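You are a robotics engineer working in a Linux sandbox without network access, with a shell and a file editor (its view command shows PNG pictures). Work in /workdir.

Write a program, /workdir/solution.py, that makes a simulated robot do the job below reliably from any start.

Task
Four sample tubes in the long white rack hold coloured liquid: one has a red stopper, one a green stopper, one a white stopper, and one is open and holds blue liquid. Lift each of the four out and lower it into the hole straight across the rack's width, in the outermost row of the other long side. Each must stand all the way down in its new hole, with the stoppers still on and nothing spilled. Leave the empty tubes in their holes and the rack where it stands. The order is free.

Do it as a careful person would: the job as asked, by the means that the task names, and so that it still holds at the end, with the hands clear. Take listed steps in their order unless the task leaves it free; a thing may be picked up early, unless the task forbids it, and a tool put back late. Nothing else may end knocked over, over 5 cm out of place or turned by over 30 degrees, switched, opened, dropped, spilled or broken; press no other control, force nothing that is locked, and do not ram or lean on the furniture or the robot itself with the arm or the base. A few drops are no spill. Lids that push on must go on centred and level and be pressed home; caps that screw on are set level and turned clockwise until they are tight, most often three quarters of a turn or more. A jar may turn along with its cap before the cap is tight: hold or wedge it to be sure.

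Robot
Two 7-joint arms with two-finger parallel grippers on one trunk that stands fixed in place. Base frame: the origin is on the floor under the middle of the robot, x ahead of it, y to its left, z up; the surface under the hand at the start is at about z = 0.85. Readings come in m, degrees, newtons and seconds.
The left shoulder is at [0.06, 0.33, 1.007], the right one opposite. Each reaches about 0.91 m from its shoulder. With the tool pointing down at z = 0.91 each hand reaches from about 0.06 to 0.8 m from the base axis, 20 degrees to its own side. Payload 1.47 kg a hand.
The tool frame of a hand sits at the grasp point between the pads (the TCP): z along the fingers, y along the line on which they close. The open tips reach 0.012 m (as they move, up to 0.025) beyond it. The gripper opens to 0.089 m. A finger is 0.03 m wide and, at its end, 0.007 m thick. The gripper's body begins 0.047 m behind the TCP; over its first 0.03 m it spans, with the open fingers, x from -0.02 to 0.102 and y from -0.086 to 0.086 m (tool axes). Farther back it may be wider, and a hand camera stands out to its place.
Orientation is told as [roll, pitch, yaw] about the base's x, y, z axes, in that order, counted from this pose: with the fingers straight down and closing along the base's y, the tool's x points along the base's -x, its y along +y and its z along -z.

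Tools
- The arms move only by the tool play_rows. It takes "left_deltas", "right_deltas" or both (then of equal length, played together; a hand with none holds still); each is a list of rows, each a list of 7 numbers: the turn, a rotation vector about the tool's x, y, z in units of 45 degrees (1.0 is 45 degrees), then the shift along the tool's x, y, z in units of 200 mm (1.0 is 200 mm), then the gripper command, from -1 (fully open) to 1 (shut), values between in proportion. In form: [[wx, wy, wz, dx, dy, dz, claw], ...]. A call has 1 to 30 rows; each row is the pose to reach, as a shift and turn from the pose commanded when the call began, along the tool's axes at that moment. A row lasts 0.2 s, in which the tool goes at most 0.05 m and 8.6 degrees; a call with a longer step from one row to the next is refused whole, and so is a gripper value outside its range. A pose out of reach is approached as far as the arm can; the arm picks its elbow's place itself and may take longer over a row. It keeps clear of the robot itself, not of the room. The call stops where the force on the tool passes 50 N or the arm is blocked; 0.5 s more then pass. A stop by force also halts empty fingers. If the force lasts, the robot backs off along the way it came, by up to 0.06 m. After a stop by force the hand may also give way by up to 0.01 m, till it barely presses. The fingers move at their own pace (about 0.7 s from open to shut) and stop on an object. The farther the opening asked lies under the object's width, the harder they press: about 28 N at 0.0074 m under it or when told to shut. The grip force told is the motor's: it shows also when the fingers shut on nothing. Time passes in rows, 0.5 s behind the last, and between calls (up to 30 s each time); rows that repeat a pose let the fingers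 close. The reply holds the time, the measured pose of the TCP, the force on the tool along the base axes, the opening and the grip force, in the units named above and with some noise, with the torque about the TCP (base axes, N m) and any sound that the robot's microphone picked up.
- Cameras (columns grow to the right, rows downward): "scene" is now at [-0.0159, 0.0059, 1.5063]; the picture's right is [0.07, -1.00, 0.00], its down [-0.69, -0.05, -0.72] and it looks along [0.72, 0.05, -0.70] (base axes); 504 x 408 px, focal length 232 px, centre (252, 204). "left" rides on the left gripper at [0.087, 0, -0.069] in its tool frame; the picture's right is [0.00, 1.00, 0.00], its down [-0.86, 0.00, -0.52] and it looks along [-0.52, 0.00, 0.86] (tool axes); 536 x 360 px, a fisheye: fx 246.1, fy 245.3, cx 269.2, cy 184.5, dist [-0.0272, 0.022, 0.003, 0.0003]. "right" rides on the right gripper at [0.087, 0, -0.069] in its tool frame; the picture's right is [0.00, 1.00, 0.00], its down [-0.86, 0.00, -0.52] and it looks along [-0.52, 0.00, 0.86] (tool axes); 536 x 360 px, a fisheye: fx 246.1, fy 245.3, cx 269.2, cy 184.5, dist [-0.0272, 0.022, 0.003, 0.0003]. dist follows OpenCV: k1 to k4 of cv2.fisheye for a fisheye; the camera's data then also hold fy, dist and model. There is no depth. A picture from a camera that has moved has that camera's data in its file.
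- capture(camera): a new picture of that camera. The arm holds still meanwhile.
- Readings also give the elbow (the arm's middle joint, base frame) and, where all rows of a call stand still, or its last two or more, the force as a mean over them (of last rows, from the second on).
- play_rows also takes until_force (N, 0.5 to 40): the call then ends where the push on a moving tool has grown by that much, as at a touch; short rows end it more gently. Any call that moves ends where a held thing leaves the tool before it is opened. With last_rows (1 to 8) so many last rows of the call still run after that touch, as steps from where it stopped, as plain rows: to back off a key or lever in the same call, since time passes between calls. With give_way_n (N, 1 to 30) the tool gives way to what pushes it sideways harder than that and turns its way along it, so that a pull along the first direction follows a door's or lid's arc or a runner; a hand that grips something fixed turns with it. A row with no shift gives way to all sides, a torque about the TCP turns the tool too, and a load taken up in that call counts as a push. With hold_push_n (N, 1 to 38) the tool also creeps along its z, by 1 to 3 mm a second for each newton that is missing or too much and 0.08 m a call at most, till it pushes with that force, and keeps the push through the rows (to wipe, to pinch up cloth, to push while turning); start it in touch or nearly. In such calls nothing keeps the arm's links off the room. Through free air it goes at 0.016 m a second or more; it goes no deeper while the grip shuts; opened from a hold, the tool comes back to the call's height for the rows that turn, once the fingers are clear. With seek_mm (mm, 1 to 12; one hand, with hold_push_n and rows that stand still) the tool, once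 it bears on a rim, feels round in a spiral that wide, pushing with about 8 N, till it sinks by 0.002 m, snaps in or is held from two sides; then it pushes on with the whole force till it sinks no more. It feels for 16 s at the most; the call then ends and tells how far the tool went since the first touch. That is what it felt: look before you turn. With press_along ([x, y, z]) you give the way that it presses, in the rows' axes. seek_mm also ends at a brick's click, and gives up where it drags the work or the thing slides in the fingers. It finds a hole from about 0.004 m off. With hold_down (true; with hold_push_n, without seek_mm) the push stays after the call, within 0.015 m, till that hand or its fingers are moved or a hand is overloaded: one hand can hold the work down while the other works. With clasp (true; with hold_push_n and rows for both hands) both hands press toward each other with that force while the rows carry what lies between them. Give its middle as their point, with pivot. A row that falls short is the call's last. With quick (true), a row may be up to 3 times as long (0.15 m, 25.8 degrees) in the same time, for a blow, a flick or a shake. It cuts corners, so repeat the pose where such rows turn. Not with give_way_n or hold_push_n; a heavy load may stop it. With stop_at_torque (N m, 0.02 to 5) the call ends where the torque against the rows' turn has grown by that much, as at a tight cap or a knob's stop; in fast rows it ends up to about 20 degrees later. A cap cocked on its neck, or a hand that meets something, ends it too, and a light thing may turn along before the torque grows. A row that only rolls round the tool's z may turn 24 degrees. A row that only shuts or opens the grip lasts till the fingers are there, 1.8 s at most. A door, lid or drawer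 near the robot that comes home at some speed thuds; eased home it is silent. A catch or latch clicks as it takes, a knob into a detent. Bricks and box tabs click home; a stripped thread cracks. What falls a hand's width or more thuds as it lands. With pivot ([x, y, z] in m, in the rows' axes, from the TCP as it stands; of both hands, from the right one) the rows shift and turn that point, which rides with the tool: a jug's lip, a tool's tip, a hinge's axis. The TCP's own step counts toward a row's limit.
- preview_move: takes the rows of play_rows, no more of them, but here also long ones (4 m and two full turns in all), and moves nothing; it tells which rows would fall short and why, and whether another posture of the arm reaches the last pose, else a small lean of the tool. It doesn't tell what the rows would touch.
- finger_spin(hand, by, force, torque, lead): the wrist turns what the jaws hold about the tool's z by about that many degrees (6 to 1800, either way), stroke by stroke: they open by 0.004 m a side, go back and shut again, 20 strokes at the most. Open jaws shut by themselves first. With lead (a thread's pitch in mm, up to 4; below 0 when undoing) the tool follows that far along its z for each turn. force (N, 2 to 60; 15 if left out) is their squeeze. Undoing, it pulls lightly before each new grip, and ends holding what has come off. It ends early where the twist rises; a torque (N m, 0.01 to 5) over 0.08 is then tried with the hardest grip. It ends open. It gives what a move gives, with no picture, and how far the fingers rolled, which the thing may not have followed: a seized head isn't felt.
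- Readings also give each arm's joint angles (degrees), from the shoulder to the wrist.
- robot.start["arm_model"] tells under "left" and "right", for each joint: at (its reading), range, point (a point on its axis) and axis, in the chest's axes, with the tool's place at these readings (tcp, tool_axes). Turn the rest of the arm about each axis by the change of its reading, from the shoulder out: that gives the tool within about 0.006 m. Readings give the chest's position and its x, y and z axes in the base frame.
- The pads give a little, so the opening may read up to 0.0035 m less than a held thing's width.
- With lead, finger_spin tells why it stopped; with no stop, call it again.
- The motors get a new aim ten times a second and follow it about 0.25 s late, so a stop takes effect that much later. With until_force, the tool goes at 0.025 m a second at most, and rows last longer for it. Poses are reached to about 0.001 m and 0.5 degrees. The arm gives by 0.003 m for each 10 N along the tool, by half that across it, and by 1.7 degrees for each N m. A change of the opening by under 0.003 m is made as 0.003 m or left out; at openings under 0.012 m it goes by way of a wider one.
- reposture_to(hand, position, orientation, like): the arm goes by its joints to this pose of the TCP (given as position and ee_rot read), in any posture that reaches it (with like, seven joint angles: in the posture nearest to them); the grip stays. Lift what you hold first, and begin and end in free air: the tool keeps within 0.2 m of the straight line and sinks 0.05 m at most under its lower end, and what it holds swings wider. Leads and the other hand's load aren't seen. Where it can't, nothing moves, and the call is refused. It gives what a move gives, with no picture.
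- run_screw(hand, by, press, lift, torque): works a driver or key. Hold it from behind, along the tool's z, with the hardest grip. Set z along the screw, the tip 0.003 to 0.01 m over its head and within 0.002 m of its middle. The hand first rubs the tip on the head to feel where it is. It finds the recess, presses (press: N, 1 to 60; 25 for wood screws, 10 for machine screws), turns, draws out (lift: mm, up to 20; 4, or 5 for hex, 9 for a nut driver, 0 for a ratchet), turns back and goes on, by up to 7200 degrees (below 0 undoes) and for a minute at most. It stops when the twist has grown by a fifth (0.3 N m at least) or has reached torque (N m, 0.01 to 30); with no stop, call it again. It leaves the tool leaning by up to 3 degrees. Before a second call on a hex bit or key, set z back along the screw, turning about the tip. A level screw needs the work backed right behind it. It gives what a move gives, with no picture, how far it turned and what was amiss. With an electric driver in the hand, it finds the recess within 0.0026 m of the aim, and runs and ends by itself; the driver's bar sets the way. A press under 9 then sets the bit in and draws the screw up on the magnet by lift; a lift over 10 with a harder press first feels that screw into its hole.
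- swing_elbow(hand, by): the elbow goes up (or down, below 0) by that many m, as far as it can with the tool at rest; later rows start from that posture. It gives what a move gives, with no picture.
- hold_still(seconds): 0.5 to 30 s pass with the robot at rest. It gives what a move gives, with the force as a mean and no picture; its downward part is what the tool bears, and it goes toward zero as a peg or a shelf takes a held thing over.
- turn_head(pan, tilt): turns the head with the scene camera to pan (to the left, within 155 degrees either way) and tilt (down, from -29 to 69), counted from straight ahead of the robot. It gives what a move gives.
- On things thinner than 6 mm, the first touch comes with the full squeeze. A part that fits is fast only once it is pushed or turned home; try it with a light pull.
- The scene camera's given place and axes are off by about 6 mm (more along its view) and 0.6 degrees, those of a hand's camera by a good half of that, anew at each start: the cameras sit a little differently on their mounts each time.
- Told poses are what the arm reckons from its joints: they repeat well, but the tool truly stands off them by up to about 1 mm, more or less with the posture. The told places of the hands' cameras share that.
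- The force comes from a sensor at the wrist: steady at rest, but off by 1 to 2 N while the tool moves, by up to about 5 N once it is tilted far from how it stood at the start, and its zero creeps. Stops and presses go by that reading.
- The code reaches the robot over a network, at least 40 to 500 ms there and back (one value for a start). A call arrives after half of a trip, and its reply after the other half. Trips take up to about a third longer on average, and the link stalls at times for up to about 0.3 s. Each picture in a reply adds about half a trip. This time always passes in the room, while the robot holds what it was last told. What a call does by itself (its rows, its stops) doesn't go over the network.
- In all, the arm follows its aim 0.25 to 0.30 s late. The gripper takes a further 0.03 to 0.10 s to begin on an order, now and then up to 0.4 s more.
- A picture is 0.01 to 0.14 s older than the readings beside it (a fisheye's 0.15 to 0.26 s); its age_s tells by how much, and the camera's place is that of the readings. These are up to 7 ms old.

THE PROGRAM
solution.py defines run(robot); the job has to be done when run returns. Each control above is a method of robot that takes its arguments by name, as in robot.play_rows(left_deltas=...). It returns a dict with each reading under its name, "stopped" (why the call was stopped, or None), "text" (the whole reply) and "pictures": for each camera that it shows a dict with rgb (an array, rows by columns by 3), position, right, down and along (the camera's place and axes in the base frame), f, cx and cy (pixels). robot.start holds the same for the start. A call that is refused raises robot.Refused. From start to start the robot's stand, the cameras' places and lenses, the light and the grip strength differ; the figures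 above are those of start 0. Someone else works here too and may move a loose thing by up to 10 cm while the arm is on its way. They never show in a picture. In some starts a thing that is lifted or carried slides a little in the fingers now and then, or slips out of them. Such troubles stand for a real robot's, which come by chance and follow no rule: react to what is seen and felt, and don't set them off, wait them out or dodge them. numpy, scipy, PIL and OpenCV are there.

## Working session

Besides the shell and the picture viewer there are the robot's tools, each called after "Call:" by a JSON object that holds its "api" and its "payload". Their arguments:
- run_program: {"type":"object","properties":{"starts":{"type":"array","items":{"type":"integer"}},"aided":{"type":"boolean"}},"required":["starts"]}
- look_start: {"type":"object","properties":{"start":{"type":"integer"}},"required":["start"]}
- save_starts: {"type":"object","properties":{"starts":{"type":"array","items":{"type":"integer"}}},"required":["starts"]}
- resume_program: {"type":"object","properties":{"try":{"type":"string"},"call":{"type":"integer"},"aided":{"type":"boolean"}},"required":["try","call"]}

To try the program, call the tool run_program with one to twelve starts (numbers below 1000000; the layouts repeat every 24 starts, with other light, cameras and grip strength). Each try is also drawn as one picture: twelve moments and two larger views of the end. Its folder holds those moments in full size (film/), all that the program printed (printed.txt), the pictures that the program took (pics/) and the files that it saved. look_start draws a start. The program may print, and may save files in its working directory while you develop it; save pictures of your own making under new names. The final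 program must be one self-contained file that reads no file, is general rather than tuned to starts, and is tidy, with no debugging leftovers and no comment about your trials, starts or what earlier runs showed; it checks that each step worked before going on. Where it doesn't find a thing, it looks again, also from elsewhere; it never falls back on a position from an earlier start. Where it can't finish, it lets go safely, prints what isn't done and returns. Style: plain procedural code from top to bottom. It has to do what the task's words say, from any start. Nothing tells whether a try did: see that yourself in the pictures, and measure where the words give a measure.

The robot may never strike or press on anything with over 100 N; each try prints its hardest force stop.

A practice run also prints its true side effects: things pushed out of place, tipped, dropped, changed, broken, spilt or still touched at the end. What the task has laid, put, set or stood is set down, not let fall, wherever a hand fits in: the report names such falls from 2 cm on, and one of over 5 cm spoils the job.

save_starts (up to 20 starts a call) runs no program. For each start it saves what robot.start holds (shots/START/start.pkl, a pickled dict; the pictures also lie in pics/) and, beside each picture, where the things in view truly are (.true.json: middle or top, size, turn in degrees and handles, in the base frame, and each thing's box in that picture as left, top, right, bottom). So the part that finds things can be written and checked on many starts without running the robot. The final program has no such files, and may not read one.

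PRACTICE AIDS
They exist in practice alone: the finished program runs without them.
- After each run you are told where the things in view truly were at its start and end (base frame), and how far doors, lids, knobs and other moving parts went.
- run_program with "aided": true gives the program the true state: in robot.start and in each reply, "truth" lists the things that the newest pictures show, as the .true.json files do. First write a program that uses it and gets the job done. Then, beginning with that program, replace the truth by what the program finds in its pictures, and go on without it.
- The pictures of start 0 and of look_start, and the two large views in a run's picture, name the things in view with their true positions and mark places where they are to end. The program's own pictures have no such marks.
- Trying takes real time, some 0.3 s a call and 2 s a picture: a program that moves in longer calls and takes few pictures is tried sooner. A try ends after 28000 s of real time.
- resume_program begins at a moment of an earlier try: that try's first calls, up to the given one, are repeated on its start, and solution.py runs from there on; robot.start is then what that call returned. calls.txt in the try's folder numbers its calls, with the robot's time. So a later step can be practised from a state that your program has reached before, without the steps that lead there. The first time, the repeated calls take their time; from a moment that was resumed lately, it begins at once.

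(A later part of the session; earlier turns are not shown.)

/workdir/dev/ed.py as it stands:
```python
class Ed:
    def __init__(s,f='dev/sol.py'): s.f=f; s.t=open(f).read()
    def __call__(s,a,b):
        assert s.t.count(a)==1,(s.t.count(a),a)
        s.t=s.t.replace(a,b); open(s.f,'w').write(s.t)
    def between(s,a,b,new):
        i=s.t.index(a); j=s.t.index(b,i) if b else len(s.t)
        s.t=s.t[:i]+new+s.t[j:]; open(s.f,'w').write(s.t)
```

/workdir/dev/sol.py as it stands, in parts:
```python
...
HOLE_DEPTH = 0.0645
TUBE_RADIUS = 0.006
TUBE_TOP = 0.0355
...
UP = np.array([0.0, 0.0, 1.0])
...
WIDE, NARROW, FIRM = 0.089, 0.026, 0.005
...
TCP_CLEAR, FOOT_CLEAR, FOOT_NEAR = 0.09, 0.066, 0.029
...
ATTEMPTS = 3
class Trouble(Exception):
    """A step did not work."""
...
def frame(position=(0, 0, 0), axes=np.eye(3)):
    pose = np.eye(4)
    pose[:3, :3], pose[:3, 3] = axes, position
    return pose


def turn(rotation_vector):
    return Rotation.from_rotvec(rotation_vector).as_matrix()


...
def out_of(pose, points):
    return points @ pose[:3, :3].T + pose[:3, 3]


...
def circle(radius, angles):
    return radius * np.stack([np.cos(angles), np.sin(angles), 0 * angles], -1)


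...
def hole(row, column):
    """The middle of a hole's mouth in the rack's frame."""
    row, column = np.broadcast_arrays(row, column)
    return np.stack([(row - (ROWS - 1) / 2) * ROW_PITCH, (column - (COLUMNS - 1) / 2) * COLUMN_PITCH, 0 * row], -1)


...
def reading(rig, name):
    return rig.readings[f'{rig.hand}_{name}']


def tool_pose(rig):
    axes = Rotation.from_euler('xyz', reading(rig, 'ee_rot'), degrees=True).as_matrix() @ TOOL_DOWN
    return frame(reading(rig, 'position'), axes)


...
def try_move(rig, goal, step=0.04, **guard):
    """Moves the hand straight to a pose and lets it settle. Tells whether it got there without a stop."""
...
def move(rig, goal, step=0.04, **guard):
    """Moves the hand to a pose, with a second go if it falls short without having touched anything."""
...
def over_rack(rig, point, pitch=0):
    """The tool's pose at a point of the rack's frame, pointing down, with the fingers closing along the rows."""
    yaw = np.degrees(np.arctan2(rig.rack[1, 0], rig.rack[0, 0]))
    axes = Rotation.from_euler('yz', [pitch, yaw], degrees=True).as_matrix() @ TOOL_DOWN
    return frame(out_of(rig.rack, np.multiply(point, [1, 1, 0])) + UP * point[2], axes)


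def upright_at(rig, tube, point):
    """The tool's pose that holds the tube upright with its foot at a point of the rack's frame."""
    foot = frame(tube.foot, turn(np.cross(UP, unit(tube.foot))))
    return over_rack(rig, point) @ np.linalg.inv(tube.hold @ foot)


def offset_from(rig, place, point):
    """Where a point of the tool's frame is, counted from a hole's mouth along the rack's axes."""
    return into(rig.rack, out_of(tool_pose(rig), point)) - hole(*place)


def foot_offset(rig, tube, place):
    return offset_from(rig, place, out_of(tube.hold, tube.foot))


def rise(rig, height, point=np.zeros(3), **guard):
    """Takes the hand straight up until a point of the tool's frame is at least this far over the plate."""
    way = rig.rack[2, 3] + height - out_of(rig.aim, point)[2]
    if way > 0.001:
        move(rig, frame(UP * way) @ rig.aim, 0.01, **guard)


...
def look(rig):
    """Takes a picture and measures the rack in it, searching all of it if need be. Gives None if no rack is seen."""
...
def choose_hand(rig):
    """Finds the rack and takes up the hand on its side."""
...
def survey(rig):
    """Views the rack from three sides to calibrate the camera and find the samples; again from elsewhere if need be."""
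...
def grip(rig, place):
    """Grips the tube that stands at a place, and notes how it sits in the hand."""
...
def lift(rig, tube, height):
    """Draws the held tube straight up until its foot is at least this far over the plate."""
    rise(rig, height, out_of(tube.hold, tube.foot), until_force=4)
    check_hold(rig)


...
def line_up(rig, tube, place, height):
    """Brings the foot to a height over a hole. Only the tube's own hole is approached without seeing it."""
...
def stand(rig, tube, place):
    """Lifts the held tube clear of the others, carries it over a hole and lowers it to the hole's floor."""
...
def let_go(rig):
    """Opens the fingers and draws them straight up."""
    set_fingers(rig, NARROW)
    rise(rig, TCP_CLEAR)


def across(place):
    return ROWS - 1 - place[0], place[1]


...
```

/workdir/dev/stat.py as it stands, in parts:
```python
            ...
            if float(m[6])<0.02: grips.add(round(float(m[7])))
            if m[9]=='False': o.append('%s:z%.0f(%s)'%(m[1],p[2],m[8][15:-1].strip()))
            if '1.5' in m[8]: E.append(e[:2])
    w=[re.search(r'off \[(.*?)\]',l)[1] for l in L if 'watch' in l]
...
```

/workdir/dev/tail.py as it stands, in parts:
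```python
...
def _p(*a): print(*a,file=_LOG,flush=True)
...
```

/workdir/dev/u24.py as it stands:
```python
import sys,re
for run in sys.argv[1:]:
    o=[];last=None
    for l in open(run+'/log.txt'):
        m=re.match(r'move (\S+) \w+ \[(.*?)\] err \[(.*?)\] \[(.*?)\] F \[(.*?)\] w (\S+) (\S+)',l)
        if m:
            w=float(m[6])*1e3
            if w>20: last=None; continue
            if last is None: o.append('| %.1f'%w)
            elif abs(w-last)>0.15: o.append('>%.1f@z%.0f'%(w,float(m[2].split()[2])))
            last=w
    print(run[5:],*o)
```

Call:
{"api": "run_program", "payload": {"starts": [117,112], "aided": true}}

```text
start 117: the program crashed; ended at 37 s after 21 calls; force stops 0; side effects: sample is still touched; picture: runs/033_start117/film.png
truly, at the start (base frame, m): sample tube middle [0.496, -0.107, 0.937], turned -90.0 degrees; white rack front row hole 15 top [0.432, -0.107, 0.887], turned -90.0 degrees; sample tube middle [0.496, -0.061, 0.937], turned -90.0 degrees; white rack front row hole 12 top [0.432, -0.061, 0.887], turned -90.0 degrees; sample tube middle [0.496, -0.015, 0.937], turned -90.0 degrees; white rack front row hole 9 top [0.431, -0.016, 0.887], turned -90.0 degrees; sample tube middle [0.496, 0.031, 0.937], turned -90.0 degrees; white rack front row hole 6 top [0.431, 0.03, 0.887], turned -90.0 degrees; glass test tube middle [0.432, 0.106, 0.937], turned -90.0 degrees; glass test tube middle [0.432, 0.091, 0.937], turned -90.0 degrees; glass test tube middle [0.432, 0.076, 0.937], turned -90.0 degrees; tube stopper middle [0.496, 0.031, 0.989], turned -90.0 degrees; glass test tube middle [0.453, 0.106, 0.937], turned -90.0 degrees; glass test tube middle [0.475, 0.106, 0.937], turned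 -90.0 degrees; tube stopper middle [0.496, -0.06, 0.989], turned -90.0 degrees; glass test tube middle [0.497, 0.106, 0.937], turned -90.0 degrees
truly, at the end (base frame, m): sample tube middle [0.496, -0.107, 0.937], turned -90.0 degrees; white rack front row hole 15 top [0.432, -0.107, 0.887], turned -90.0 degrees; sample tube middle [0.496, -0.061, 0.937], turned -90.0 degrees; white rack front row hole 12 top [0.432, -0.061, 0.887], turned -90.0 degrees; sample tube middle [0.496, -0.015, 0.937], turned -90.0 degrees; white rack front row hole 9 top [0.431, -0.016, 0.887], turned -90.0 degrees; sample tube middle [0.431, 0.03, 1.031], turned -105.0 degrees; white rack front row hole 6 top [0.431, 0.03, 0.887], turned -90.0 degrees; tube stopper middle [0.43, 0.03, 1.083], turned -105.0 degrees; tube stopper middle [0.496, -0.014, 0.989], turned -90.0 degrees; tube stopper middle [0.496, -0.06, 0.989], turned -90.0 degrees; glass test tube middle [0.432, 0.076, 0.937], turned -90.0 degrees; glass test tube middle [0.432, 0.091, 0.937], turned -90.0 degrees; glass test tube middle [0.432, 0.106, 0.937], turned -90.0 degrees; glass test tube middle [0.453, 0.106, 0.937], turned -90.0 degrees; glass test tube middle [0.497, 0.076, 0.937], turned -90.0 degrees
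Traceback (most recent call last):
  File "solution.py", line 639, in run
    try: _run(robot)
         ~~~~^^^^^^^
  File "solution.py", line 656, in _run
    S=[t for t in TR[0] if t['centre'][2]>1.0 and t['name'] in('sample tube','tube stopper')]
                           ~^^^^^^^^^^
KeyError: 'centre'

start 112: the program crashed; ended at 38 s after 21 calls; force stops 0; side effects: sample is still touched; picture: runs/033_start112/film.png
truly, at the start (base frame, m): sample tube middle [0.496, -0.107, 0.937], turned -90.0 degrees; white rack front row hole 15 top [0.432, -0.107, 0.887], turned -90.0 degrees; sample tube middle [0.496, -0.061, 0.937], turned -90.0 degrees; white rack front row hole 12 top [0.432, -0.061, 0.887], turned -90.0 degrees; sample tube middle [0.496, -0.015, 0.937], turned -90.0 degrees; white rack front row hole 9 top [0.431, -0.016, 0.887], turned -90.0 degrees; sample tube middle [0.496, 0.031, 0.937], turned -90.0 degrees; white rack front row hole 6 top [0.431, 0.03, 0.887], turned -90.0 degrees; glass test tube middle [0.432, 0.106, 0.937], turned -90.0 degrees; glass test tube middle [0.432, 0.091, 0.937], turned -90.0 degrees; glass test tube middle [0.453, 0.106, 0.937], turned -90.0 degrees; glass test tube middle [0.432, 0.076, 0.937], turned -90.0 degrees; glass test tube middle [0.475, 0.106, 0.937], turned -90.0 degrees; tube stopper middle [0.496, 0.031, 0.989], turned -90.0 degrees; glass test tube middle [0.497, 0.106, 0.937], turned -90.0 degrees; glass test tube middle [0.497, 0.091, 0.937], turned -90.0 degrees
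truly, at the end (base frame, m): sample tube middle [0.496, -0.107, 0.937], turned -90.0 degrees; white rack front row hole 15 top [0.432, -0.107, 0.887], turned -90.0 degrees; sample tube middle [0.496, -0.061, 0.937], turned -90.0 degrees; white rack front row hole 12 top [0.432, -0.061, 0.887], turned -90.0 degrees; sample tube middle [0.496, -0.015, 0.937], turned -90.0 degrees; white rack front row hole 9 top [0.431, -0.016, 0.887], turned -90.0 degrees; sample tube middle [0.431, 0.03, 1.031], turned -90.0 degrees; white rack front row hole 6 top [0.431, 0.03, 0.887], turned -90.0 degrees; tube stopper middle [0.431, 0.03, 1.083], turned -90.0 degrees; tube stopper middle [0.496, -0.015, 0.989], turned -90.0 degrees; tube stopper middle [0.496, -0.061, 0.989], turned -90.0 degrees; glass test tube middle [0.432, 0.076, 0.937], turned -90.0 degrees; glass test tube middle [0.432, 0.091, 0.937], turned -90.0 degrees; glass test tube middle [0.432, 0.106, 0.937], turned -90.0 degrees; glass test tube middle [0.453, 0.106, 0.937], turned -90.0 degrees; glass test tube middle [0.497, 0.076, 0.937], turned -90.0 degrees
Traceback (most recent call last):
  File "solution.py", line 639, in run
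    try: _run(robot)
         ~~~~^^^^^^^
  File "solution.py", line 656, in _run
    S=[t for t in TR[0] if t['centre'][2]>1.0 and t['name'] in('sample tube','tube stopper')]
                           ~^^^^^^^^^^
KeyError: 'centre'
```

```bash
cd /workdir; sed -i "s/if t\['centre'\]\[2\]>1.0 and t\['name'\] in('sample tube','tube stopper')\]/if t['name'] in('sample tube','tube stopper') and t['centre'][2]>1.0]/" dev/exp11.py; cat dev/sol.py dev/tail.py dev/exp11.py > solution.py
```

```text
(no output)
```

Call:
{"api": "run_program", "payload": {"starts": [117,112], "aided": true}}

```text
start 117: the program ran to its end; ended at 256 s after 167 calls; force stops 0; side effects: sample is still touched; sample/cap is still touched; picture: runs/034_start117/film.png
truly, at the start (base frame, m): sample tube middle [0.496, -0.107, 0.937], turned -90.0 degrees; white rack front row hole 15 top [0.432, -0.107, 0.887], turned -90.0 degrees; sample tube middle [0.496, -0.061, 0.937], turned -90.0 degrees; white rack front row hole 12 top [0.432, -0.061, 0.887], turned -90.0 degrees; sample tube middle [0.496, -0.015, 0.937], turned -90.0 degrees; white rack front row hole 9 top [0.431, -0.016, 0.887], turned -90.0 degrees; sample tube middle [0.496, 0.031, 0.937], turned -90.0 degrees; white rack front row hole 6 top [0.431, 0.03, 0.887], turned -90.0 degrees; glass test tube middle [0.432, 0.106, 0.937], turned -90.0 degrees; glass test tube middle [0.432, 0.091, 0.937], turned -90.0 degrees; glass test tube middle [0.432, 0.076, 0.937], turned -90.0 degrees; tube stopper middle [0.496, 0.031, 0.989], turned -90.0 degrees; glass test tube middle [0.453, 0.106, 0.937], turned -90.0 degrees; glass test tube middle [0.475, 0.106, 0.937], turned -90.0 degrees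; tube stopper middle [0.496, -0.06, 0.989], turned -90.0 degrees; glass test tube middle [0.497, 0.106, 0.937], turned -90.0 degrees
truly, at the end (base frame, m): sample tube middle [0.496, -0.107, 0.937], turned -90.0 degrees; white rack front row hole 15 top [0.432, -0.107, 0.887], turned -90.0 degrees; sample tube middle [0.496, -0.061, 0.937], turned -90.0 degrees; white rack front row hole 12 top [0.432, -0.061, 0.887], turned -90.0 degrees; sample tube middle [0.496, -0.015, 0.937], turned -90.0 degrees; white rack front row hole 9 top [0.431, -0.016, 0.887], turned -90.0 degrees; sample tube middle [0.433, 0.03, 1.068], turned -108.0 degrees; white rack front row hole 6 top [0.431, 0.03, 0.887], turned -90.0 degrees; tube stopper middle [0.436, 0.03, 1.12], turned -108.0 degrees; tube stopper middle [0.496, -0.014, 0.989], turned -90.0 degrees; tube stopper middle [0.496, -0.06, 0.989], turned -90.0 degrees; glass test tube middle [0.432, 0.076, 0.937], turned -90.0 degrees; glass test tube middle [0.432, 0.091, 0.937], turned -90.0 degrees; glass test tube middle [0.432, 0.106, 0.937], turned -90.0 degrees; glass test tube middle [0.453, 0.106, 0.937], turned -90.0 degrees; glass test tube middle [0.497, 0.076, 0.937], turned -90.0 degrees
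0 True [ 0.29  0.05 85.41 12.3 ] [-0.6  0.7 35.8] [ -0.6   0.6 -16.2] -90.0 0
1 True [ 0.06 -0.13 85.41 11.5 ] [ 0.4  0.4 35.6] [  0.4   0.3 -16.4] -108.0 0
6 True [ 7.47 -0.28 88.16 11.5 ] [ 2.9  0.9 39.3] [ -0.1   1.1 -12.7] -108.0 4
10 True [ 9.06 -0.26 89.66 11.5 ] [ 3.6  0.4 40.8] [ -1.4   0.5 -11. ] -108.0 1
14 True [11.51 -0.23 91.41 11.5 ] [ 4.3  0.2 42.8] [-2.2  0.4 -8.8] -108.0 2
17 True [12.59 -0.15 92.66 11.5 ] [ 4.3  1.  44.1] [-3.2  0.1 -7.4] -108.0 2
20 True [15.38 -0.32 93.91 11.5 ] [ 6.   0.5 45.1] [-4.   0.6 -6. ] -108.0 4
22 True [17.5  -0.19 95.16 11.5 ] [ 6.3 -0.  46.6] [-5.2  0.3 -4.2] -108.0 4
27 True [18.74 -0.08 95.91 11.5 ] [ 7.4 -0.1 47.4] [-5.8 -0.1 -3.1] -108.0 4

start 112: the program ran to its end; ended at 252 s after 162 calls; force stops 0; side effects: sample is still touched; sample/cap is still touched; picture: runs/034_start112/film.png
truly, at the start (base frame, m): sample tube middle [0.496, -0.107, 0.937], turned -90.0 degrees; white rack front row hole 15 top [0.432, -0.107, 0.887], turned -90.0 degrees; sample tube middle [0.496, -0.061, 0.937], turned -90.0 degrees; white rack front row hole 12 top [0.432, -0.061, 0.887], turned -90.0 degrees; sample tube middle [0.496, -0.015, 0.937], turned -90.0 degrees; white rack front row hole 9 top [0.431, -0.016, 0.887], turned -90.0 degrees; sample tube middle [0.496, 0.031, 0.937], turned -90.0 degrees; white rack front row hole 6 top [0.431, 0.03, 0.887], turned -90.0 degrees; glass test tube middle [0.432, 0.106, 0.937], turned -90.0 degrees; glass test tube middle [0.432, 0.091, 0.937], turned -90.0 degrees; glass test tube middle [0.453, 0.106, 0.937], turned -90.0 degrees; glass test tube middle [0.432, 0.076, 0.937], turned -90.0 degrees; glass test tube middle [0.475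, 0.106, 0.937], turned -90.0 degrees; tube stopper middle [0.496, 0.031, 0.989], turned -90.0 degrees; glass test tube middle [0.497, 0.106, 0.937], turned -90.0 degrees; glass test tube middle [0.497, 0.091, 0.937], turned -90.0 degrees
truly, at the end (base frame, m): sample tube middle [0.496, -0.107, 0.937], turned -90.0 degrees; white rack front row hole 15 top [0.432, -0.107, 0.887], turned -90.0 degrees; sample tube middle [0.496, -0.061, 0.937], turned -90.0 degrees; white rack front row hole 12 top [0.432, -0.061, 0.887], turned -90.0 degrees; sample tube middle [0.496, -0.015, 0.937], turned -90.0 degrees; white rack front row hole 9 top [0.431, -0.016, 0.887], turned -90.0 degrees; sample tube middle [0.425, 0.029, 1.07], turned -72.0 degrees; white rack front row hole 6 top [0.431, 0.03, 0.887], turned -90.0 degrees; tube stopper middle [0.426, 0.029, 1.121], turned -72.0 degrees; tube stopper middle [0.496, -0.014, 0.989], turned -90.0 degrees; tube stopper middle [0.496, -0.06, 0.989], turned -90.0 degrees; glass test tube middle [0.432, 0.076, 0.937], turned -90.0 degrees; glass test tube middle [0.432, 0.091, 0.937], turned -90.0 degrees; glass test tube middle [0.432, 0.106, 0.937], turned -90.0 degrees; glass test tube middle [0.453, 0.106, 0.937], turned -90.0 degrees; glass test tube middle [0.497, 0.076, 0.937], turned -90.0 degrees
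0 True [ 0.46  0.17 85.11 12.5 ] [-0.4  0.4 35.7] [ -0.4  -0.6 -16.3] -90.0 0
7 True [ 0.85 -0.11 83.11 11.6 ] [ 0.8 -0.3 33.5] [  1.8  -0.4 -18.5] -73.0 1
8 True [ 2.28 -0.15 82.61 11.6 ] [ 1.4  0.1 33.1] [  1.8   0.1 -18.9] -73.0 1
9 True [ 6.17 -0.12 82.11 11.6 ] [ 3.3  0.5 32.5] [  2.   -0.3 -19.4] -72.0 0
23 True [13.84 -0.05 82.36 11.6 ] [ 7.8 -0.2 32.7] [  1.5  -0.2 -19. ] -72.0 2
28 True [21.28 -0.06 82.11 11.6 ] [11.6  0.5 31.8] [  2.1  -0.5 -18.3] -72.0 1
```

```bash
cd /workdir; cat > dev/exp12.py <<'E'

def play(rig,poses,**g):
    ch=np.linalg.inv(rig.aim)@np.array(poses)
    rows=np.c_[Rotation.from_matrix(ch[:,:3,:3]).as_rotvec(degrees=True)/45,ch[:,:3,3]/0.2,np.full(len(ch),1-2*rig.opening/WIDE)]
    rig.readings=rig.robot.play_rows(**{rig.hand+'_deltas':rows.tolist()},**g); rig.aim=poses[-1]
def scrub(rig,R,pre):
    k=np.arange(27); P=circle(R*np.minimum((k+2)/20,1)[:,None],k*2*np.pi/8)
    a=rig.aim; play(rig,[frame(p-UP*pre)@a for p in [*P,*np.zeros((3,3))]])
def seek(rig,R,F):
    d=(-UP@rig.aim[:3,:3]).tolist()
    rig.readings=rig.robot.play_rows(**{rig.hand+'_deltas':[[0,0,0,0,0,0,1-2*rig.opening/WIDE]]*3},hold_push_n=F,seek_mm=R,press_along=d); rig.aim=tool_pose(rig)
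    _p('seek',rig.readings['stopped'])
CASES=[(0.8,0,0,0),(-0.8,0,0,17),(0,0.9,0,17),(1.5,0,0,17),(-1.5,-0.8,0,0),(0,0,2,17),(0,0,-2,17),(1,0.5,3.5,17),(-1,0,-3.5,0),(2.5,0,1,17)]
def _run(robot):
    rig = SimpleNamespace(robot=robot, readings=robot.start, rack=None, popped=False)
    choose_hand(rig); P=survey(rig)
    for name,method in [('red-stoppered','scrub'),('green-stoppered','seek')]:
        src=P[name]; pl=across(src); tube=grip(rig,src); lift(rig,tube,FOOT_CLEAR); line_up(rig,tube,pl,FOOT_CLEAR)
        for dx,dy,tilt,yaw in CASES:
            line_up(rig,tube,pl,FOOT_NEAR); r0=rig.rack[:3,3].copy(); f0=tube.foot.copy(); t0=rig.readings['t']
            def at(h):
                p=hole(*pl)+[dx/1e3,dy/1e3,h]; F=over_rack(rig,p)
                return F@frame(axes=turn(np.radians([0,tilt,0]))@turn(np.radians([0,0,yaw])))@np.linalg.inv(F)@upright_at(rig,tube,p)
            move(rig,at(0.004),0.005); o=[]
            for n in range(5):
                for h in (-0.02,-0.044,-0.068):
                    if foot_offset(rig,tube,pl)[2]>h+0.002 and not try_move(rig,at(h),0.001,until_force=2): break
                d=foot_offset(rig,tube,pl)[2]; o.append('%.0f'%(d*1e3))
                if d<-0.06 or n==4: break
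                scrub(rig,0.0015,0.0007) if method=='scrub' else seek(rig,2,4)
                d=foot_offset(rig,tube,pl)[2]
                if d<-0.06: o.append('s%.0f'%(d*1e3)); break
            F=reading(rig,'force'); t1=rig.readings['t']
            try: rise(rig,0.005,out_of(tube.hold,tube.foot),until_force=12)
            except Trouble as t: print('lift stop'); rise(rig,0.005,out_of(tube.hold,tube.foot),until_force=20)
            line_up(rig,tube,pl,FOOT_NEAR)
            print(method,(dx,dy,tilt,yaw),*o,'F',F,'%.0fs'%(t1-t0),'rack',((rig.rack[:3,3]-r0)[:2]*1e3).round(1),'foot',((tube.foot-f0)*1e3).round(1))
        stand(rig,tube,pl); let_go(rig)
watch=_watch
E
cat dev/sol.py dev/tail.py dev/exp12.py > solution.py
```

```text
(no output)
```

Call:
{"api": "run_program", "payload": {"starts": [3], "aided": true}}

```text
start 3: the program ran to its end; ended at 919 s after 283 calls; force stops 0; side effects: none; picture: runs/035_start3/film.png
truly, at the start (base frame, m): sample tube middle [0.496, -0.057, 0.937], turned -90.0 degrees; white rack front row hole 15 top [0.432, -0.057, 0.887], turned -90.0 degrees; sample tube middle [0.496, -0.011, 0.937], turned -90.0 degrees; white rack front row hole 12 top [0.432, -0.011, 0.887], turned -90.0 degrees; sample tube middle [0.496, 0.035, 0.937], turned -90.0 degrees; white rack front row hole 9 top [0.431, 0.034, 0.887], turned -90.0 degrees; sample tube middle [0.496, 0.081, 0.937], turned -90.0 degrees; white rack front row hole 6 top [0.431, 0.08, 0.887], turned -90.0 degrees; tube stopper middle [0.496, 0.081, 0.989], turned -90.0 degrees; glass test tube middle [0.432, 0.156, 0.937], turned -90.0 degrees; glass test tube middle [0.432, 0.141, 0.937], turned -90.0 degrees; glass test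 tube middle [0.432, 0.126, 0.937], turned -90.0 degrees; tube stopper middle [0.496, -0.01, 0.989], turned -90.0 degrees; glass test tube middle [0.453, 0.156, 0.937], turned -90.0 degrees; tube stopper middle [0.496, 0.036, 0.989], turned -90.0 degrees; glass test tube middle [0.475, 0.156, 0.937], turned -90.0 degrees
truly, at the end (base frame, m): sample tube middle [0.507, -0.053, 0.937], turned -89.0 degrees; white rack front row hole 15 top [0.443, -0.054, 0.887], turned -89.0 degrees; sample tube middle [0.506, -0.007, 0.937], turned -89.0 degrees; white rack front row hole 12 top [0.442, -0.009, 0.887], turned -89.0 degrees; sample tube middle [0.442, 0.037, 0.937], turned -105.0 degrees; white rack front row hole 9 top [0.441, 0.037, 0.887], turned -89.0 degrees; sample tube middle [0.44, 0.082, 0.937], turned -90.0 degrees; white rack front row hole 6 top [0.441, 0.083, 0.887], turned -89.0 degrees; tube stopper middle [0.443, 0.037, 0.989], turned -105.0 degrees; tube stopper middle [0.439, 0.081, 0.989], turned -90.0 degrees; tube stopper middle [0.505, -0.006, 0.989], turned -89.0 degrees; glass test tube middle [0.439, 0.129, 0.937], turned -89.0 degrees; glass test tube middle [0.439, 0.143, 0.937], turned -89.0 degrees; white test tube rack middle [0.474, 0.062, 0.908], turned -89.0 degrees; glass test tube middle [0.439, 0.158, 0.937], turned -89.0 degrees; glass test tube middle [0.504, 0.129, 0.937], turned -89.0 degrees
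scrub (0.8, 0, 0, 0) -64 F [-0.4, -0.9, 2.3] 22s rack [ 0.1 -0.5] foot [ 0.5 -0.1  0. ]
scrub (-0.8, 0, 0, 17) -64 F [-0.7, -0.3, 1.6] 22s rack [-0.4  0.3] foot [-0.1 -0.1  0. ]
scrub (0, 0.9, 0, 17) -64 F [-0.8, -0.2, 1.9] 22s rack [-0.  -0.1] foot [ 0.1 -0.3  0. ]
scrub (1.5, 0, 0, 17) -5 -64 F [-1.1, -0.4, 1.3] 30s rack [-0.1 -0.1] foot [ 2.8 -0.1 -0.3]
scrub (-1.5, -0.8, 0, 0) -4 -63 F [-0.1, -0.3, 1.5] 30s rack [-0.1  0.1] foot [-1.2  0.7  0.3]
scrub (0, 0, 2, 17) -5 -44 -64 F [-0.8, 0.0, 1.3] 39s rack [ 1.9 -1. ] foot [-0.7  0.1  0. ]
scrub (0, 0, -2, 17) -39 -64 F [-0.5, -0.3, 1.9] 30s rack [-1.6  0.1] foot [ 2.6 -0.7 -0.3]
scrub (1, 0.5, 3.5, 17) -4 -4 -35 -36 -39 F [0.2, -0.1, 1.3] 49s rack [2.8 0.5] foot [-1.3  0.4  0. ]
scrub (-1, 0, -3.5, 0) -35 -36 -40 -64 F [-0.2, -0.7, 2.5] 47s rack [-5.1  0.9] foot [ 4.2  0.1 -0.3]
scrub (2.5, 0, 1, 17) -0 -5 -37 -39 -64 F [-0.3, -0.3, 1.8] 55s rack [ 2.2 -0.3] foot [ 0.8  0.1 -0.3]
seek (0.8, 0, 0, 0) -56 s-66 F [-2.4, -1.9, 6.1] 38s rack [2.  1.4] foot [ 1.5 -0.2 -1. ]
seek (-0.8, 0, 0, 17) -64 F [-0.2, 0.1, 1.4] 22s rack [-0.  -0.2] foot [-0.2  0.   0. ]
seek (0, 0.9, 0, 17) -4 s-64 F [-1.0, 0.2, 4.2] 17s rack [0.2 0.1] foot [0.5 0.6 0. ]
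seek (1.5, 0, 0, 17) -5 s-62 F [-0.6, -0.6, 1.3] 16s rack [1.  0.2] foot [ 2.7 -0.4 -0.3]
seek (-1.5, -0.8, 0, 0) -64 F [-0.3, -0.8, 2.3] 22s rack [ 0.1 -0.1] foot [0.1 0.1 0. ]
seek (0, 0, 2, 17) -4 s-64 F [-0.5, -0.3, 1.7] 21s rack [3.1 0.6] foot [-1.2 -0.3  0. ]
seek (0, 0, -2, 17) -6 s-65 F [-0.8, -0.3, 2.3] 18s rack [-0.4  0.1] foot [0.8 0.6 0. ]
seek (1, 0.5, 3.5, 17) -3 -35 s-65 F [-0.6, -0.3, 1.7] 32s rack [4.1 2. ] foot [-5.1 -1.2 -0.3]
seek (-1, 0, -3.5, 0) -5 -38 s-65 F [-0.7, -1.0, 2.8] 23s rack [-1.4 -1.1] foot [ 6.2 -0.1 -0.8]
seek (2.5, 0, 1, 17) 1 -36 s-64 F [-0.8, -0.7, 2.1] 22s rack [ 1.6 -0.5] foot [-0.2  0.9  0. ]
```

```bash
cd /workdir; grep seek runs/035_start3/log.txt | cut -c1-330 | sort | uniq -c; grep -A1 seek runs/035_start3/log.txt | grep -o 'aimerr.*' | tr '\n' ' '; cat > dev/u25.py <<'E'
import sys,re,numpy as np
np.set_printoptions(precision=2,suppress=True,linewidth=200)
num=lambda s:np.array([float(x) for x in s.split()])
D=[]
for run in sys.argv[1:]:
    M=[]
    for l in open(run+'/log.txt'):
        m=re.match(r'move (\S+) \w+ \[(.*?)\] err \[(.*?)\] \[(.*?)\] F \[(.*?)\] w (\S+) (\S+) (\{.*?\}) (\w+)',l)
        if m: M.append((m[8],num(m[3])[:2]))
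    for a,b,c in zip(M,M[1:],M[2:]):
        if b[0]=="{'until_force': 2}" and a[0]=='{}' and '1.5' in c[0]: D.append([*a[1],*b[1],*c[1]])
D=np.array(D); print(len(D),D.std(0)); print(np.corrcoef(D.T)[4:])
E
python3 dev/u25.py runs/03[01]_* runs/023_*
```

```text
      3 seek None
      8 seek stopped in row 3 (left hand): it sank and bears again, or is held from two sides; the commanded pose is now the measured one
aimerr [0. 0. 0.]  aimerr [ 0.1   0.6  -1.62]  aimerr [0.3  0.1  1.03]  aimerr [-0.3   0.3  -0.22]  aimerr [0.3  0.2  0.35]  aimerr [-0.1 -0.1  0. ]  aimerr [-0.3   0.1  -0.07]  aimerr [ 0.34 -0.12 -0.06]  aimerr [ 0.    0.2  -0.47]  aimerr [-0.1  -0.1  -0.01]  aimerr [-0.2  -0.3  -0.14]  102 [0.4  0.3  0.38 0.33 0.39 0.33]
[[ 0.55 -0.05  0.57  0.06  1.   -0.02]
 [-0.09  0.25 -0.13  0.48 -0.02  1.  ]]
```

```bash
cd /workdir; cat > dev/e32.py <<'E'
import sys; sys.path.insert(0,'dev')
from ed import Ed
e=Ed()
e('0.95 * TUBE_RADIUS','0.97 * TUBE_RADIUS')
e.between('# The way down a hole','ATTEMPTS = 3','''# The way down a hole: the foot's height at the end of each stretch, and the length of its rows.
DESCENT = [(0.003, 0.004), (-0.022, 0.001), (-0.046, 0.001), (-HOLE_DEPTH - 0.004, 0.001)]
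''')
e('''        if look(rig) and all(abs(offset_from(rig, place, hold[:3, 3]) - UP * height) < 0.0012):
            break
''','''        if look(rig) and all(abs(offset_from(rig, place, hold[:3, 3]) - UP * height) < 0.0012):
            break
        rig.aim = tool_pose(rig)
''')
e.between('def stand(','def let_go','''def feel_round(rig):
    """Lets a foot that has caught on a hole's rim feel its way in and sink on, under a light push."""
    try_move(rig, rig.aim, hold_push_n=4, seek_mm=3, press_along=(-UP @ rig.aim[:3, :3]).tolist())
    rig.aim = tool_pose(rig)


def is_down(rig, tube, place):
    """Whether the foot is at the hole's floor, or as near to it as the fingers let it go."""
    gap = foot_offset(rig, tube, place)[2] + HOLE_DEPTH
    slid_up = max(0, tube.lip + TUBE_TOP + HOLE_DEPTH - tube.foot[2])
    return -0.005 < gap < 0.003 + slid_up


def stand(rig, tube, place):
    """Lifts the held tube clear of the others, carries it over a hole and lowers it to the hole's floor."""
    lift(rig, tube, FOOT_CLEAR)
    line_up(rig, tube, place, FOOT_CLEAR)
    for attempt in range(ATTEMPTS):
        line_up(rig, tube, place, FOOT_NEAR)
        for height, step in DESCENT:
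            if not try_move(rig, upright_at(rig, tube, hole(*place) + UP * height), step, until_force=2):
                break
        watch(rig, tube)
        # A foot that stops at the plate may have swung aside since it was measured, so measure it again first.
        if attempt > 0 or foot_offset(rig, tube, place)[2] < -0.002:
            for _ in range(ATTEMPTS):
                if not is_down(rig, tube, place):
                    feel_round(rig)
                    watch(rig, tube)
        if is_down(rig, tube, place):
            return
        lift(rig, tube, FOOT_NEAR)
    raise Trouble('the tube does not go down the hole')


''')
t=Ed('dev/tail.py')
t("(abs(sl)>1 or not r or np.hypot(*tube.foot[:2])>0.0025) and print(rig.readings['t'],'watch',r,'slide %.1f'%sl,tube.foot*1e3);","(not r or abs(tube.foot-getattr(tube,'shown',UP*(tube.foot[2]-sl/1e3))).max()>0.002) and (print(rig.readings['t'],'watch',r,'slide %.1f'%sl,tube.foot*1e3),setattr(tube,'shown',tube.foot.copy()));")
E
python3 dev/e32.py; cat dev/sol.py dev/tail.py > solution.py; sed -i "s/if '1.5' in m\[8\]: E.append/if '2}' in m[8]: E.append/; s/if m\[9\]=='False': o/if m[9]=='False' or 'seek' in m[8]: o/; s/m\[8\]\[15:-1\].strip()/'seek' if 'seek' in m[8] else m[8][15:-1].strip()/" dev/stat.py; cat > dev/exp13.py <<'E'

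_lu=line_up
def line_up(rig,tube,place,h):
    if h==FOOT_CLEAR and not hasattr(tube,'toured'):
        tube.toured=True
        for k in range(9):
            for pl,hh in [(tube.source,FOOT_CLEAR+0.04),(place,FOOT_CLEAR+0.01)]: move(rig,upright_at(rig,tube,hole(*pl)+UP*hh),0.02)
    _lu(rig,tube,place,h)
E
cat dev/sol.py dev/tail.py dev/exp13.py > solution.py
```

```text
(no output)
```

Call:
{"api": "run_program", "payload": {"starts": [117,112,1], "aided": true}}

```text
start 117: the program ran to its end; ended at 350 s after 179 calls; force stops 0; side effects: none; picture: runs/036_start117/film.png
truly, at the start (base frame, m): sample tube middle [0.496, -0.107, 0.937], turned -90.0 degrees; white rack front row hole 15 top [0.432, -0.107, 0.887], turned -90.0 degrees; sample tube middle [0.496, -0.061, 0.937], turned -90.0 degrees; white rack front row hole 12 top [0.432, -0.061, 0.887], turned -90.0 degrees; sample tube middle [0.496, -0.015, 0.937], turned -90.0 degrees; white rack front row hole 9 top [0.431, -0.016, 0.887], turned -90.0 degrees; sample tube middle [0.496, 0.031, 0.937], turned -90.0 degrees; white rack front row hole 6 top [0.431, 0.03, 0.887], turned -90.0 degrees; glass test tube middle [0.432, 0.106, 0.937], turned -90.0 degrees; glass test tube middle [0.432, 0.091, 0.937], turned -90.0 degrees; glass test tube middle [0.432, 0.076, 0.937], turned -90.0 degrees; tube stopper middle [0.496, 0.031, 0.989], turned -90.0 degrees; glass test tube middle [0.453, 0.106, 0.937], turned -90.0 degrees; glass test tube middle [0.475, 0.106, 0.937], turned -90.0 degrees; tube stopper middle [0.496, -0.06, 0.989], turned -90.0 degrees; glass test tube middle [0.497, 0.106, 0.937], turned -90.0 degrees
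truly, at the end (base frame, m): sample tube middle [0.431, -0.108, 0.937], turned -88.0 degrees; white rack front row hole 15 top [0.431, -0.107, 0.887], turned -90.0 degrees; sample tube middle [0.431, -0.062, 0.937], turned -90.0 degrees; white rack front row hole 12 top [0.431, -0.061, 0.887], turned -90.0 degrees; sample tube middle [0.431, -0.016, 0.937], turned -99.0 degrees; white rack front row hole 9 top [0.431, -0.016, 0.887], turned -90.0 degrees; sample tube middle [0.431, 0.03, 0.937], turned -105.0 degrees; white rack front row hole 6 top [0.431, 0.03, 0.887], turned -90.0 degrees; blank tube middle [0.472, 0.426, 0.905], turned -90.0 degrees; glass test tube middle [0.473, 0.451, 0.905], turned -90.0 degrees; glass test tube middle [0.499, 0.424, 0.905], turned -90.0 degrees; glass test tube middle [0.473, 0.477, 0.905], turned -90.0 degrees; glass test tube middle [0.499, 0.451, 0.905], turned -90.0 degrees; glass test tube middle [0.497, 0.477, 0.905], turned -90.0 degrees; glass test tube middle [0.499, 0.503, 0.905], turned -90.0 degrees; controller power switch middle [0.487, -0.544, 0.913], turned to -9.0 degrees (shut -9.0, open 9.0)
truly, parts that move: controller power switch turns from -9 (shut) to 9 (open) degrees: -9 at the start, -9 to -9 on the way, -9 at the end
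All four tubes stand in their new holes.

start 112: the program ran to its end; ended at 362 s after 182 calls; force stops 0; side effects: none; picture: runs/036_start112/film.png
truly, at the start (base frame, m): sample tube middle [0.496, -0.107, 0.937], turned -90.0 degrees; white rack front row hole 15 top [0.432, -0.107, 0.887], turned -90.0 degrees; sample tube middle [0.496, -0.061, 0.937], turned -90.0 degrees; white rack front row hole 12 top [0.432, -0.061, 0.887], turned -90.0 degrees; sample tube middle [0.496, -0.015, 0.937], turned -90.0 degrees; white rack front row hole 9 top [0.431, -0.016, 0.887], turned -90.0 degrees; sample tube middle [0.496, 0.031, 0.937], turned -90.0 degrees; white rack front row hole 6 top [0.431, 0.03, 0.887], turned -90.0 degrees; glass test tube middle [0.432, 0.106, 0.937], turned -90.0 degrees; glass test tube middle [0.432, 0.091, 0.937], turned -90.0 degrees; glass test tube middle [0.453, 0.106, 0.937], turned -90.0 degrees; glass test tube middle [0.432, 0.076, 0.937], turned -90.0 degrees; glass test tube middle [0.475, 0.106, 0.937], turned -90.0 degrees; tube stopper middle [0.496, 0.031, 0.989], turned -90.0 degrees; glass test tube middle [0.497, 0.106, 0.937], turned -90.0 degrees; glass test tube middle [0.497, 0.091, 0.937], turned -90.0 degrees
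truly, at the end (base frame, m): sample tube middle [0.43, -0.107, 0.937], turned -74.0 degrees; white rack front row hole 15 top [0.431, -0.107, 0.887], turned -90.0 degrees; sample tube middle [0.43, -0.061, 0.937], turned -72.0 degrees; white rack front row hole 12 top [0.431, -0.061, 0.887], turned -90.0 degrees; sample tube middle [0.43, -0.016, 0.937], turned -106.0 degrees; white rack front row hole 9 top [0.431, -0.016, 0.887], turned -90.0 degrees; sample tube middle [0.43, 0.029, 0.937], turned -90.0 degrees; white rack front row hole 6 top [0.431, 0.03, 0.887], turned -90.0 degrees; blank tube middle [0.472, 0.426, 0.905], turned -90.0 degrees; glass test tube middle [0.473, 0.451, 0.905], turned -90.0 degrees; glass test tube middle [0.499, 0.424, 0.905], turned -90.0 degrees; glass test tube middle [0.473, 0.477, 0.905], turned -90.0 degrees; glass test tube middle [0.499, 0.451, 0.905], turned -90.0 degrees; glass test tube middle [0.497, 0.477, 0.905], turned -90.0 degrees; glass test tube middle [0.499, 0.503, 0.905], turned -90.0 degrees; controller power switch middle [0.487, -0.544, 0.913], turned to -9.0 degrees (shut -9.0, open 9.0)
truly, parts that move: controller power switch turns from -9 (shut) to 9 (open) degrees: -9 at the start, -9 to -9 on the way, -9 at the end
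239.7 watch True slide 0.5 [ 7.17 -0.12 86.09]
All four tubes stand in their new holes.

start 1: the program ran to its end; ended at 412 s after 181 calls; force stops 0; side effects: none; picture: runs/036_start1/film.png
truly, at the start (base frame, m): sample tube middle [0.496, -0.157, 0.937], turned -90.0 degrees; white rack front row hole 15 top [0.432, -0.157, 0.887], turned -90.0 degrees; sample tube middle [0.496, -0.111, 0.937], turned -90.0 degrees; white rack front row hole 12 top [0.432, -0.111, 0.887], turned -90.0 degrees; sample tube middle [0.496, -0.065, 0.937], turned -90.0 degrees; white rack front row hole 9 top [0.431, -0.066, 0.887], turned -90.0 degrees; sample tube middle [0.496, -0.019, 0.937], turned -90.0 degrees; white rack front row hole 6 top [0.431, -0.02, 0.887], turned -90.0 degrees; tube stopper middle [0.496, -0.11, 0.989], turned -90.0 degrees; tube stopper middle [0.496, -0.064, 0.989], turned -90.0 degrees; tube stopper middle [0.496, -0.019, 0.989], turned -90.0 degrees; glass test tube middle [0.432, 0.056, 0.937], turned -90.0 degrees; glass test tube middle [0.432, 0.041, 0.937], turned -90.0 degrees; glass test tube middle [0.453, 0.056, 0.937], turned -90.0 degrees; glass test tube middle [0.432, 0.026, 0.937], turned -90.0 degrees; glass test tube middle [0.475, 0.056, 0.937], turned -90.0 degrees
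truly, at the end (base frame, m): sample tube middle [0.431, -0.157, 0.937], turned -67.0 degrees; white rack front row hole 15 top [0.431, -0.157, 0.887], turned -90.0 degrees; sample tube middle [0.431, -0.111, 0.937], turned -90.0 degrees; white rack front row hole 12 top [0.431, -0.111, 0.887], turned -90.0 degrees; sample tube middle [0.431, -0.066, 0.937], turned -98.0 degrees; white rack front row hole 9 top [0.431, -0.066, 0.887], turned -90.0 degrees; sample tube middle [0.431, -0.02, 0.937], turned -106.0 degrees; white rack front row hole 6 top [0.431, -0.02, 0.887], turned -90.0 degrees; blank tube middle [0.472, 0.376, 0.905], turned -90.0 degrees; glass test tube middle [0.473, 0.401, 0.905], turned -90.0 degrees; tube stopper middle [0.429, -0.112, 0.989], turned -90.0 degrees; glass test tube middle [0.473, 0.427, 0.905], turned -90.0 degrees; glass test tube middle [0.499, 0.374, 0.905], turned -90.0 degrees; glass test tube middle [0.499, 0.401, 0.905], turned -90.0 degrees; glass test tube middle [0.497, 0.427, 0.905], turned -90.0 degrees; glass test tube middle [0.499, 0.453, 0.905], turned -90.0 degrees
79.2 watch True slide 0.0 [ 2.9  -0.2  85.57]
All four tubes stand in their new holes.
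```

```bash
cd /workdir; python3 dev/stat.py runs/036_*; python3 dev/u24.py runs/036_*; sed -n '/^# Moving the hand/,/^def over_bench/p;/^# Handling a tube/,$p' dev/sol.py
```

```text
036_start1 grip [16, 17, 18, 19, 27, 28, 29] floor [-64.71 -64.64 -64.51 -64.36] 106.1:z985(2) 202.3:z984(2) 298.4:z985(2) 395.0:z994(2)
036_start112 grip [16, 17, 18, 27, 28, 29] floor [-64.55 -64.86 -64.89 -64.93] 91.7:z984(2) 175.6:z984(2) 255.8:z1010(2) 262.5:z984(seek) 347.4:z995(2)
036_start117 grip [17, 18, 19, 20] floor [-64.67 -64.58 -64.49 -64.69] 75.7:z1043(2) 86.3:z984(seek) 168.9:z984(2) 252.0:z985(2) 335.6:z995(2)
[ 0.13 -0.01] [0.39 0.26]
036_start1 | 12.4 >12.0@z1126 >11.6@z1156 | 12.4 >12.0@z1125 | 12.4 | 12.4 >12.0@z1166
036_start112 | 12.5 | 12.5 >12.0@z1115 >11.6@z1125 | 12.5 >11.6@z1156 | 12.5 >11.6@z1165
036_start117 | 12.3 >11.9@z1114 >11.5@z984 | 12.3 >11.9@z1155 | 12.3 | 12.3
# Moving the hand

def reading(rig, name):
    return rig.readings[f'{rig.hand}_{name}']


def tool_pose(rig):
    axes = Rotation.from_euler('xyz', reading(rig, 'ee_rot'), degrees=True).as_matrix() @ TOOL_DOWN
    return frame(reading(rig, 'position'), axes)


def use_hand(rig, hand):
    rig.hand = hand
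    rig.aim, rig.opening, rig.mount = tool_pose(rig), WIDE, frame(CAMERA_PLACE, CAMERA_AXES)


def try_move(rig, goal, step=0.04, **guard):
    """Moves the hand straight to a pose and lets it settle. Tells whether it got there without a stop."""
    change = np.linalg.inv(rig.aim) @ goal
    shift, twist = change[:3, 3], Rotation.from_matrix(change[:3, :3]).as_rotvec(degrees=True)
    count = int(np.clip(np.ceil(max(np.linalg.norm(shift) / step, np.linalg.norm(twist) / 8)), 1, 28))
    parts = [*(np.arange(count) + 1) / count, 1, 1]
    rows = [np.r_[twist * part / 45, shift * part / 0.2, 1 - 2 * rig.opening / WIDE].tolist() for part in parts]
    rig.readings = rig.robot.play_rows(**{f'{rig.hand}_deltas': rows}, **guard)
    rig.popped |= 'pop' in str(rig.readings.get('heard'))
    reached = tool_pose(rig)
    arrived = not rig.readings['stopped'] and distance(reached, goal) < 0.004
    # After a touch, the robot's aim stays on the line of the move.
    part = 1 if arrived else into(rig.aim, reached[:3, 3]) @ shift / max(shift @ shift, 1e-9)
    on_line = rig.aim @ frame(shift * part, turn(np.radians(twist) * part))
    rig.aim = on_line if distance(reached, on_line) < 0.0018 else reached
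    return arrived


def move(rig, goal, step=0.04, **guard):
    """Moves the hand to a pose, with a second go if it falls short without having touched anything."""
    for _ in range(2):
        if try_move(rig, goal, step, **guard):
            return
        if rig.readings['stopped']:
            raise Trouble(rig.readings['stopped'])
    raise Trouble('the hand does not reach its place')


def set_fingers(rig, opening):
    rig.opening = opening
    try_move(rig, rig.aim)


def holds_tube(rig):
    return rig.opening < NARROW and rig.opening + 0.0007 < reading(rig, 'width') < 0.017


def over_bench(rig, place):
# Handling a tube

def grip(rig, place):
    """Grips the tube that stands at a place, and notes how it sits in the hand."""
    point, slant, height = END_HOLD if place[1] in (0, COLUMNS - 1) else SLANT_HOLD
    hold = frame(point, turn(np.radians([0, slant, 0])))
    rig.opening = NARROW
    for _ in range(4):
        rise(rig, TCP_CLEAR)
        move(rig, over_rack(rig, hole(*place) + UP * TCP_CLEAR) @ np.linalg.inv(hold))
        if not look(rig) or np.hypot(*offset_from(rig, place, hold[:3, 3])[:2]) > 0.003:
            continue
        try_move(rig, over_rack(rig, hole(*place) + UP * height) @ np.linalg.inv(hold), 0.005, until_force=4)
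        if look(rig) and all(abs(offset_from(rig, place, hold[:3, 3]) - UP * height) < 0.0012):
            break
        rig.aim = tool_pose(rig)
    else:
        raise Trouble('the fingers could not be centred on the tube')
    set_fingers(rig, FIRM)
    view = look(rig)
    if not view or not holds_tube(rig):
        raise Trouble('the grip did not take')
    height = offset_from(rig, place, hold[:3, 3])[2]
    return SimpleNamespace(source=place, hold=hold, camera=np.linalg.inv(hold) @ rig.mount, picture=view.picture,
                           lip=height - TUBE_TOP, foot=UP * (height + HOLE_DEPTH))


def check_hold(rig):
    if not holds_tube(rig):
        raise Trouble('the tube has left the fingers')


def lift(rig, tube, height):
    """Draws the held tube straight up until its foot is at least this far over the plate."""
    rise(rig, height, out_of(tube.hold, tube.foot), until_force=4)
    check_hold(rig)


def against_plate(rig, tube):
    """Whether the camera sees the foot against the white plate. Against anything darker its glass tip doesn't show."""
    eye, foot = into(rig.rack, out_of(tool_pose(rig) @ tube.hold, np.array([tube.camera[:3, 3], tube.foot])))
    behind = eye + (foot - eye) * eye[2] / (eye[2] - foot[2])
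    return foot[2] > 0.015 and all(abs(behind[:2]) < hole(ROWS - 1, COLUMNS - 1)[:2] + 0.005)


def watch(rig, tube):
    """Measures the rack and the held tube anew. Tells whether both were seen."""
    check_hold(rig)
    view = look(rig)
    slide = view and find_slide(view.picture, tube)
    if slide is None:
        return False
    tube.foot[2] = tube.lip + TUBE_TOP + HOLE_DEPTH + slide
    foot = find_foot(view, tube) if against_plate(rig, tube) else tube.foot
    if foot is not None:
        tube.foot = foot
    return foot is not None


def line_up(rig, tube, place, height):
    """Brings the foot to a height over a hole. Only the tube's own hole is approached without seeing it."""
    for _ in range(4):
        move(rig, upright_at(rig, tube, hole(*place) + UP * height), 0.01)
        seen = watch(rig, tube) or place == tube.source
        miss = np.linalg.norm(foot_offset(rig, tube, place) - UP * height)
        if seen and miss < 0.001 + 0.04 * height:
            return
        if miss > 0.008:
            lift(rig, tube, FOOT_CLEAR)
            move(rig, upright_at(rig, tube, hole(*place) + UP * FOOT_CLEAR), 0.01)
    raise Trouble('the tube could not be lined up with the hole')


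def feel_round(rig):
    """Lets a foot that has caught on a hole's rim feel its way in and sink on, under a light push."""
    try_move(rig, rig.aim, hold_push_n=4, seek_mm=3, press_along=(-UP @ rig.aim[:3, :3]).tolist())
    rig.aim = tool_pose(rig)


def is_down(rig, tube, place):
    """Whether the foot is at the hole's floor, or as near to it as the fingers let it go."""
    gap = foot_offset(rig, tube, place)[2] + HOLE_DEPTH
    slid_up = max(0, tube.lip + TUBE_TOP + HOLE_DEPTH - tube.foot[2])
    return -0.005 < gap < 0.003 + slid_up


def stand(rig, tube, place):
    """Lifts the held tube clear of the others, carries it over a hole and lowers it to the hole's floor."""
    lift(rig, tube, FOOT_CLEAR)
    line_up(rig, tube, place, FOOT_CLEAR)
    for attempt in range(ATTEMPTS):
        line_up(rig, tube, place, FOOT_NEAR)
        for height, step in DESCENT:
            if not try_move(rig, upright_at(rig, tube, hole(*place) + UP * height), step, until_force=2):
                break
        watch(rig, tube)
        # A foot that stops at the plate may have swung aside since it was measured, so measure it again first.
        if attempt > 0 or foot_offset(rig, tube, place)[2] < -0.002:
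            for _ in range(ATTEMPTS):
                if not is_down(rig, tube, place):
                    feel_round(rig)
                    watch(rig, tube)
        if is_down(rig, tube, place):
            return
        lift(rig, tube, FOOT_NEAR)
    raise Trouble('the tube does not go down the hole')


def let_go(rig):
    """Opens the fingers and draws them straight up."""
    set_fingers(rig, NARROW)
    rise(rig, TCP_CLEAR)


def across(place):
    return ROWS - 1 - place[0], place[1]


def transfer(rig, name, source):
    """Moves a tube across the rack. If that fails, it is stood back in its own hole, or else in one between the two."""
    try:
        tube = grip(rig, source)
    except Trouble as trouble:
        print(f'The {name} tube: {trouble}.')
        return let_go(rig)
    for place in (across(source), across(source), source, *[(row, source[1]) for row in range(1, ROWS - 1)]):
        try:
            stand(rig, tube, place)
            break
        except Trouble as trouble:
            print(f'The {name} tube at hole {place}: {trouble}.')
            if not holds_tube(rig):
                break
    else:
        raise Trouble(f'no hole takes the {name} tube, which stays in the hand')
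    let_go(rig)


def run(robot):
    rig = SimpleNamespace(robot=robot, readings=robot.start, rack=None, popped=False)
    sources, places = {}, {}
    try:
        choose_hand(rig)
        sources = places = survey(rig)
        for name in ATTEMPTS * list(SAMPLES):
            if name in places and places[name] == sources.setdefault(name, places[name]):
                transfer(rig, name, places[name])
                places = survey(rig)
        try_move(rig, over_bench(rig, PARKED))
    except (Trouble, robot.Refused) as trouble:
        print(f'Stopped: {trouble}.')
    undone = [name for name in SAMPLES if name not in sources or places.get(name) != across(sources[name])]
    print(f"Not done: the {', '.join(undone)} tube." if undone else 'All four tubes stand in their new holes.')
    if rig.popped:
        print('Not done: a stopper was heard to come off.')
```

```bash
cd /workdir; cp dev/sol.py dev/sol_v4.py; cat dev/sol.py dev/tail.py > solution.py
```

```text
(no output)
```

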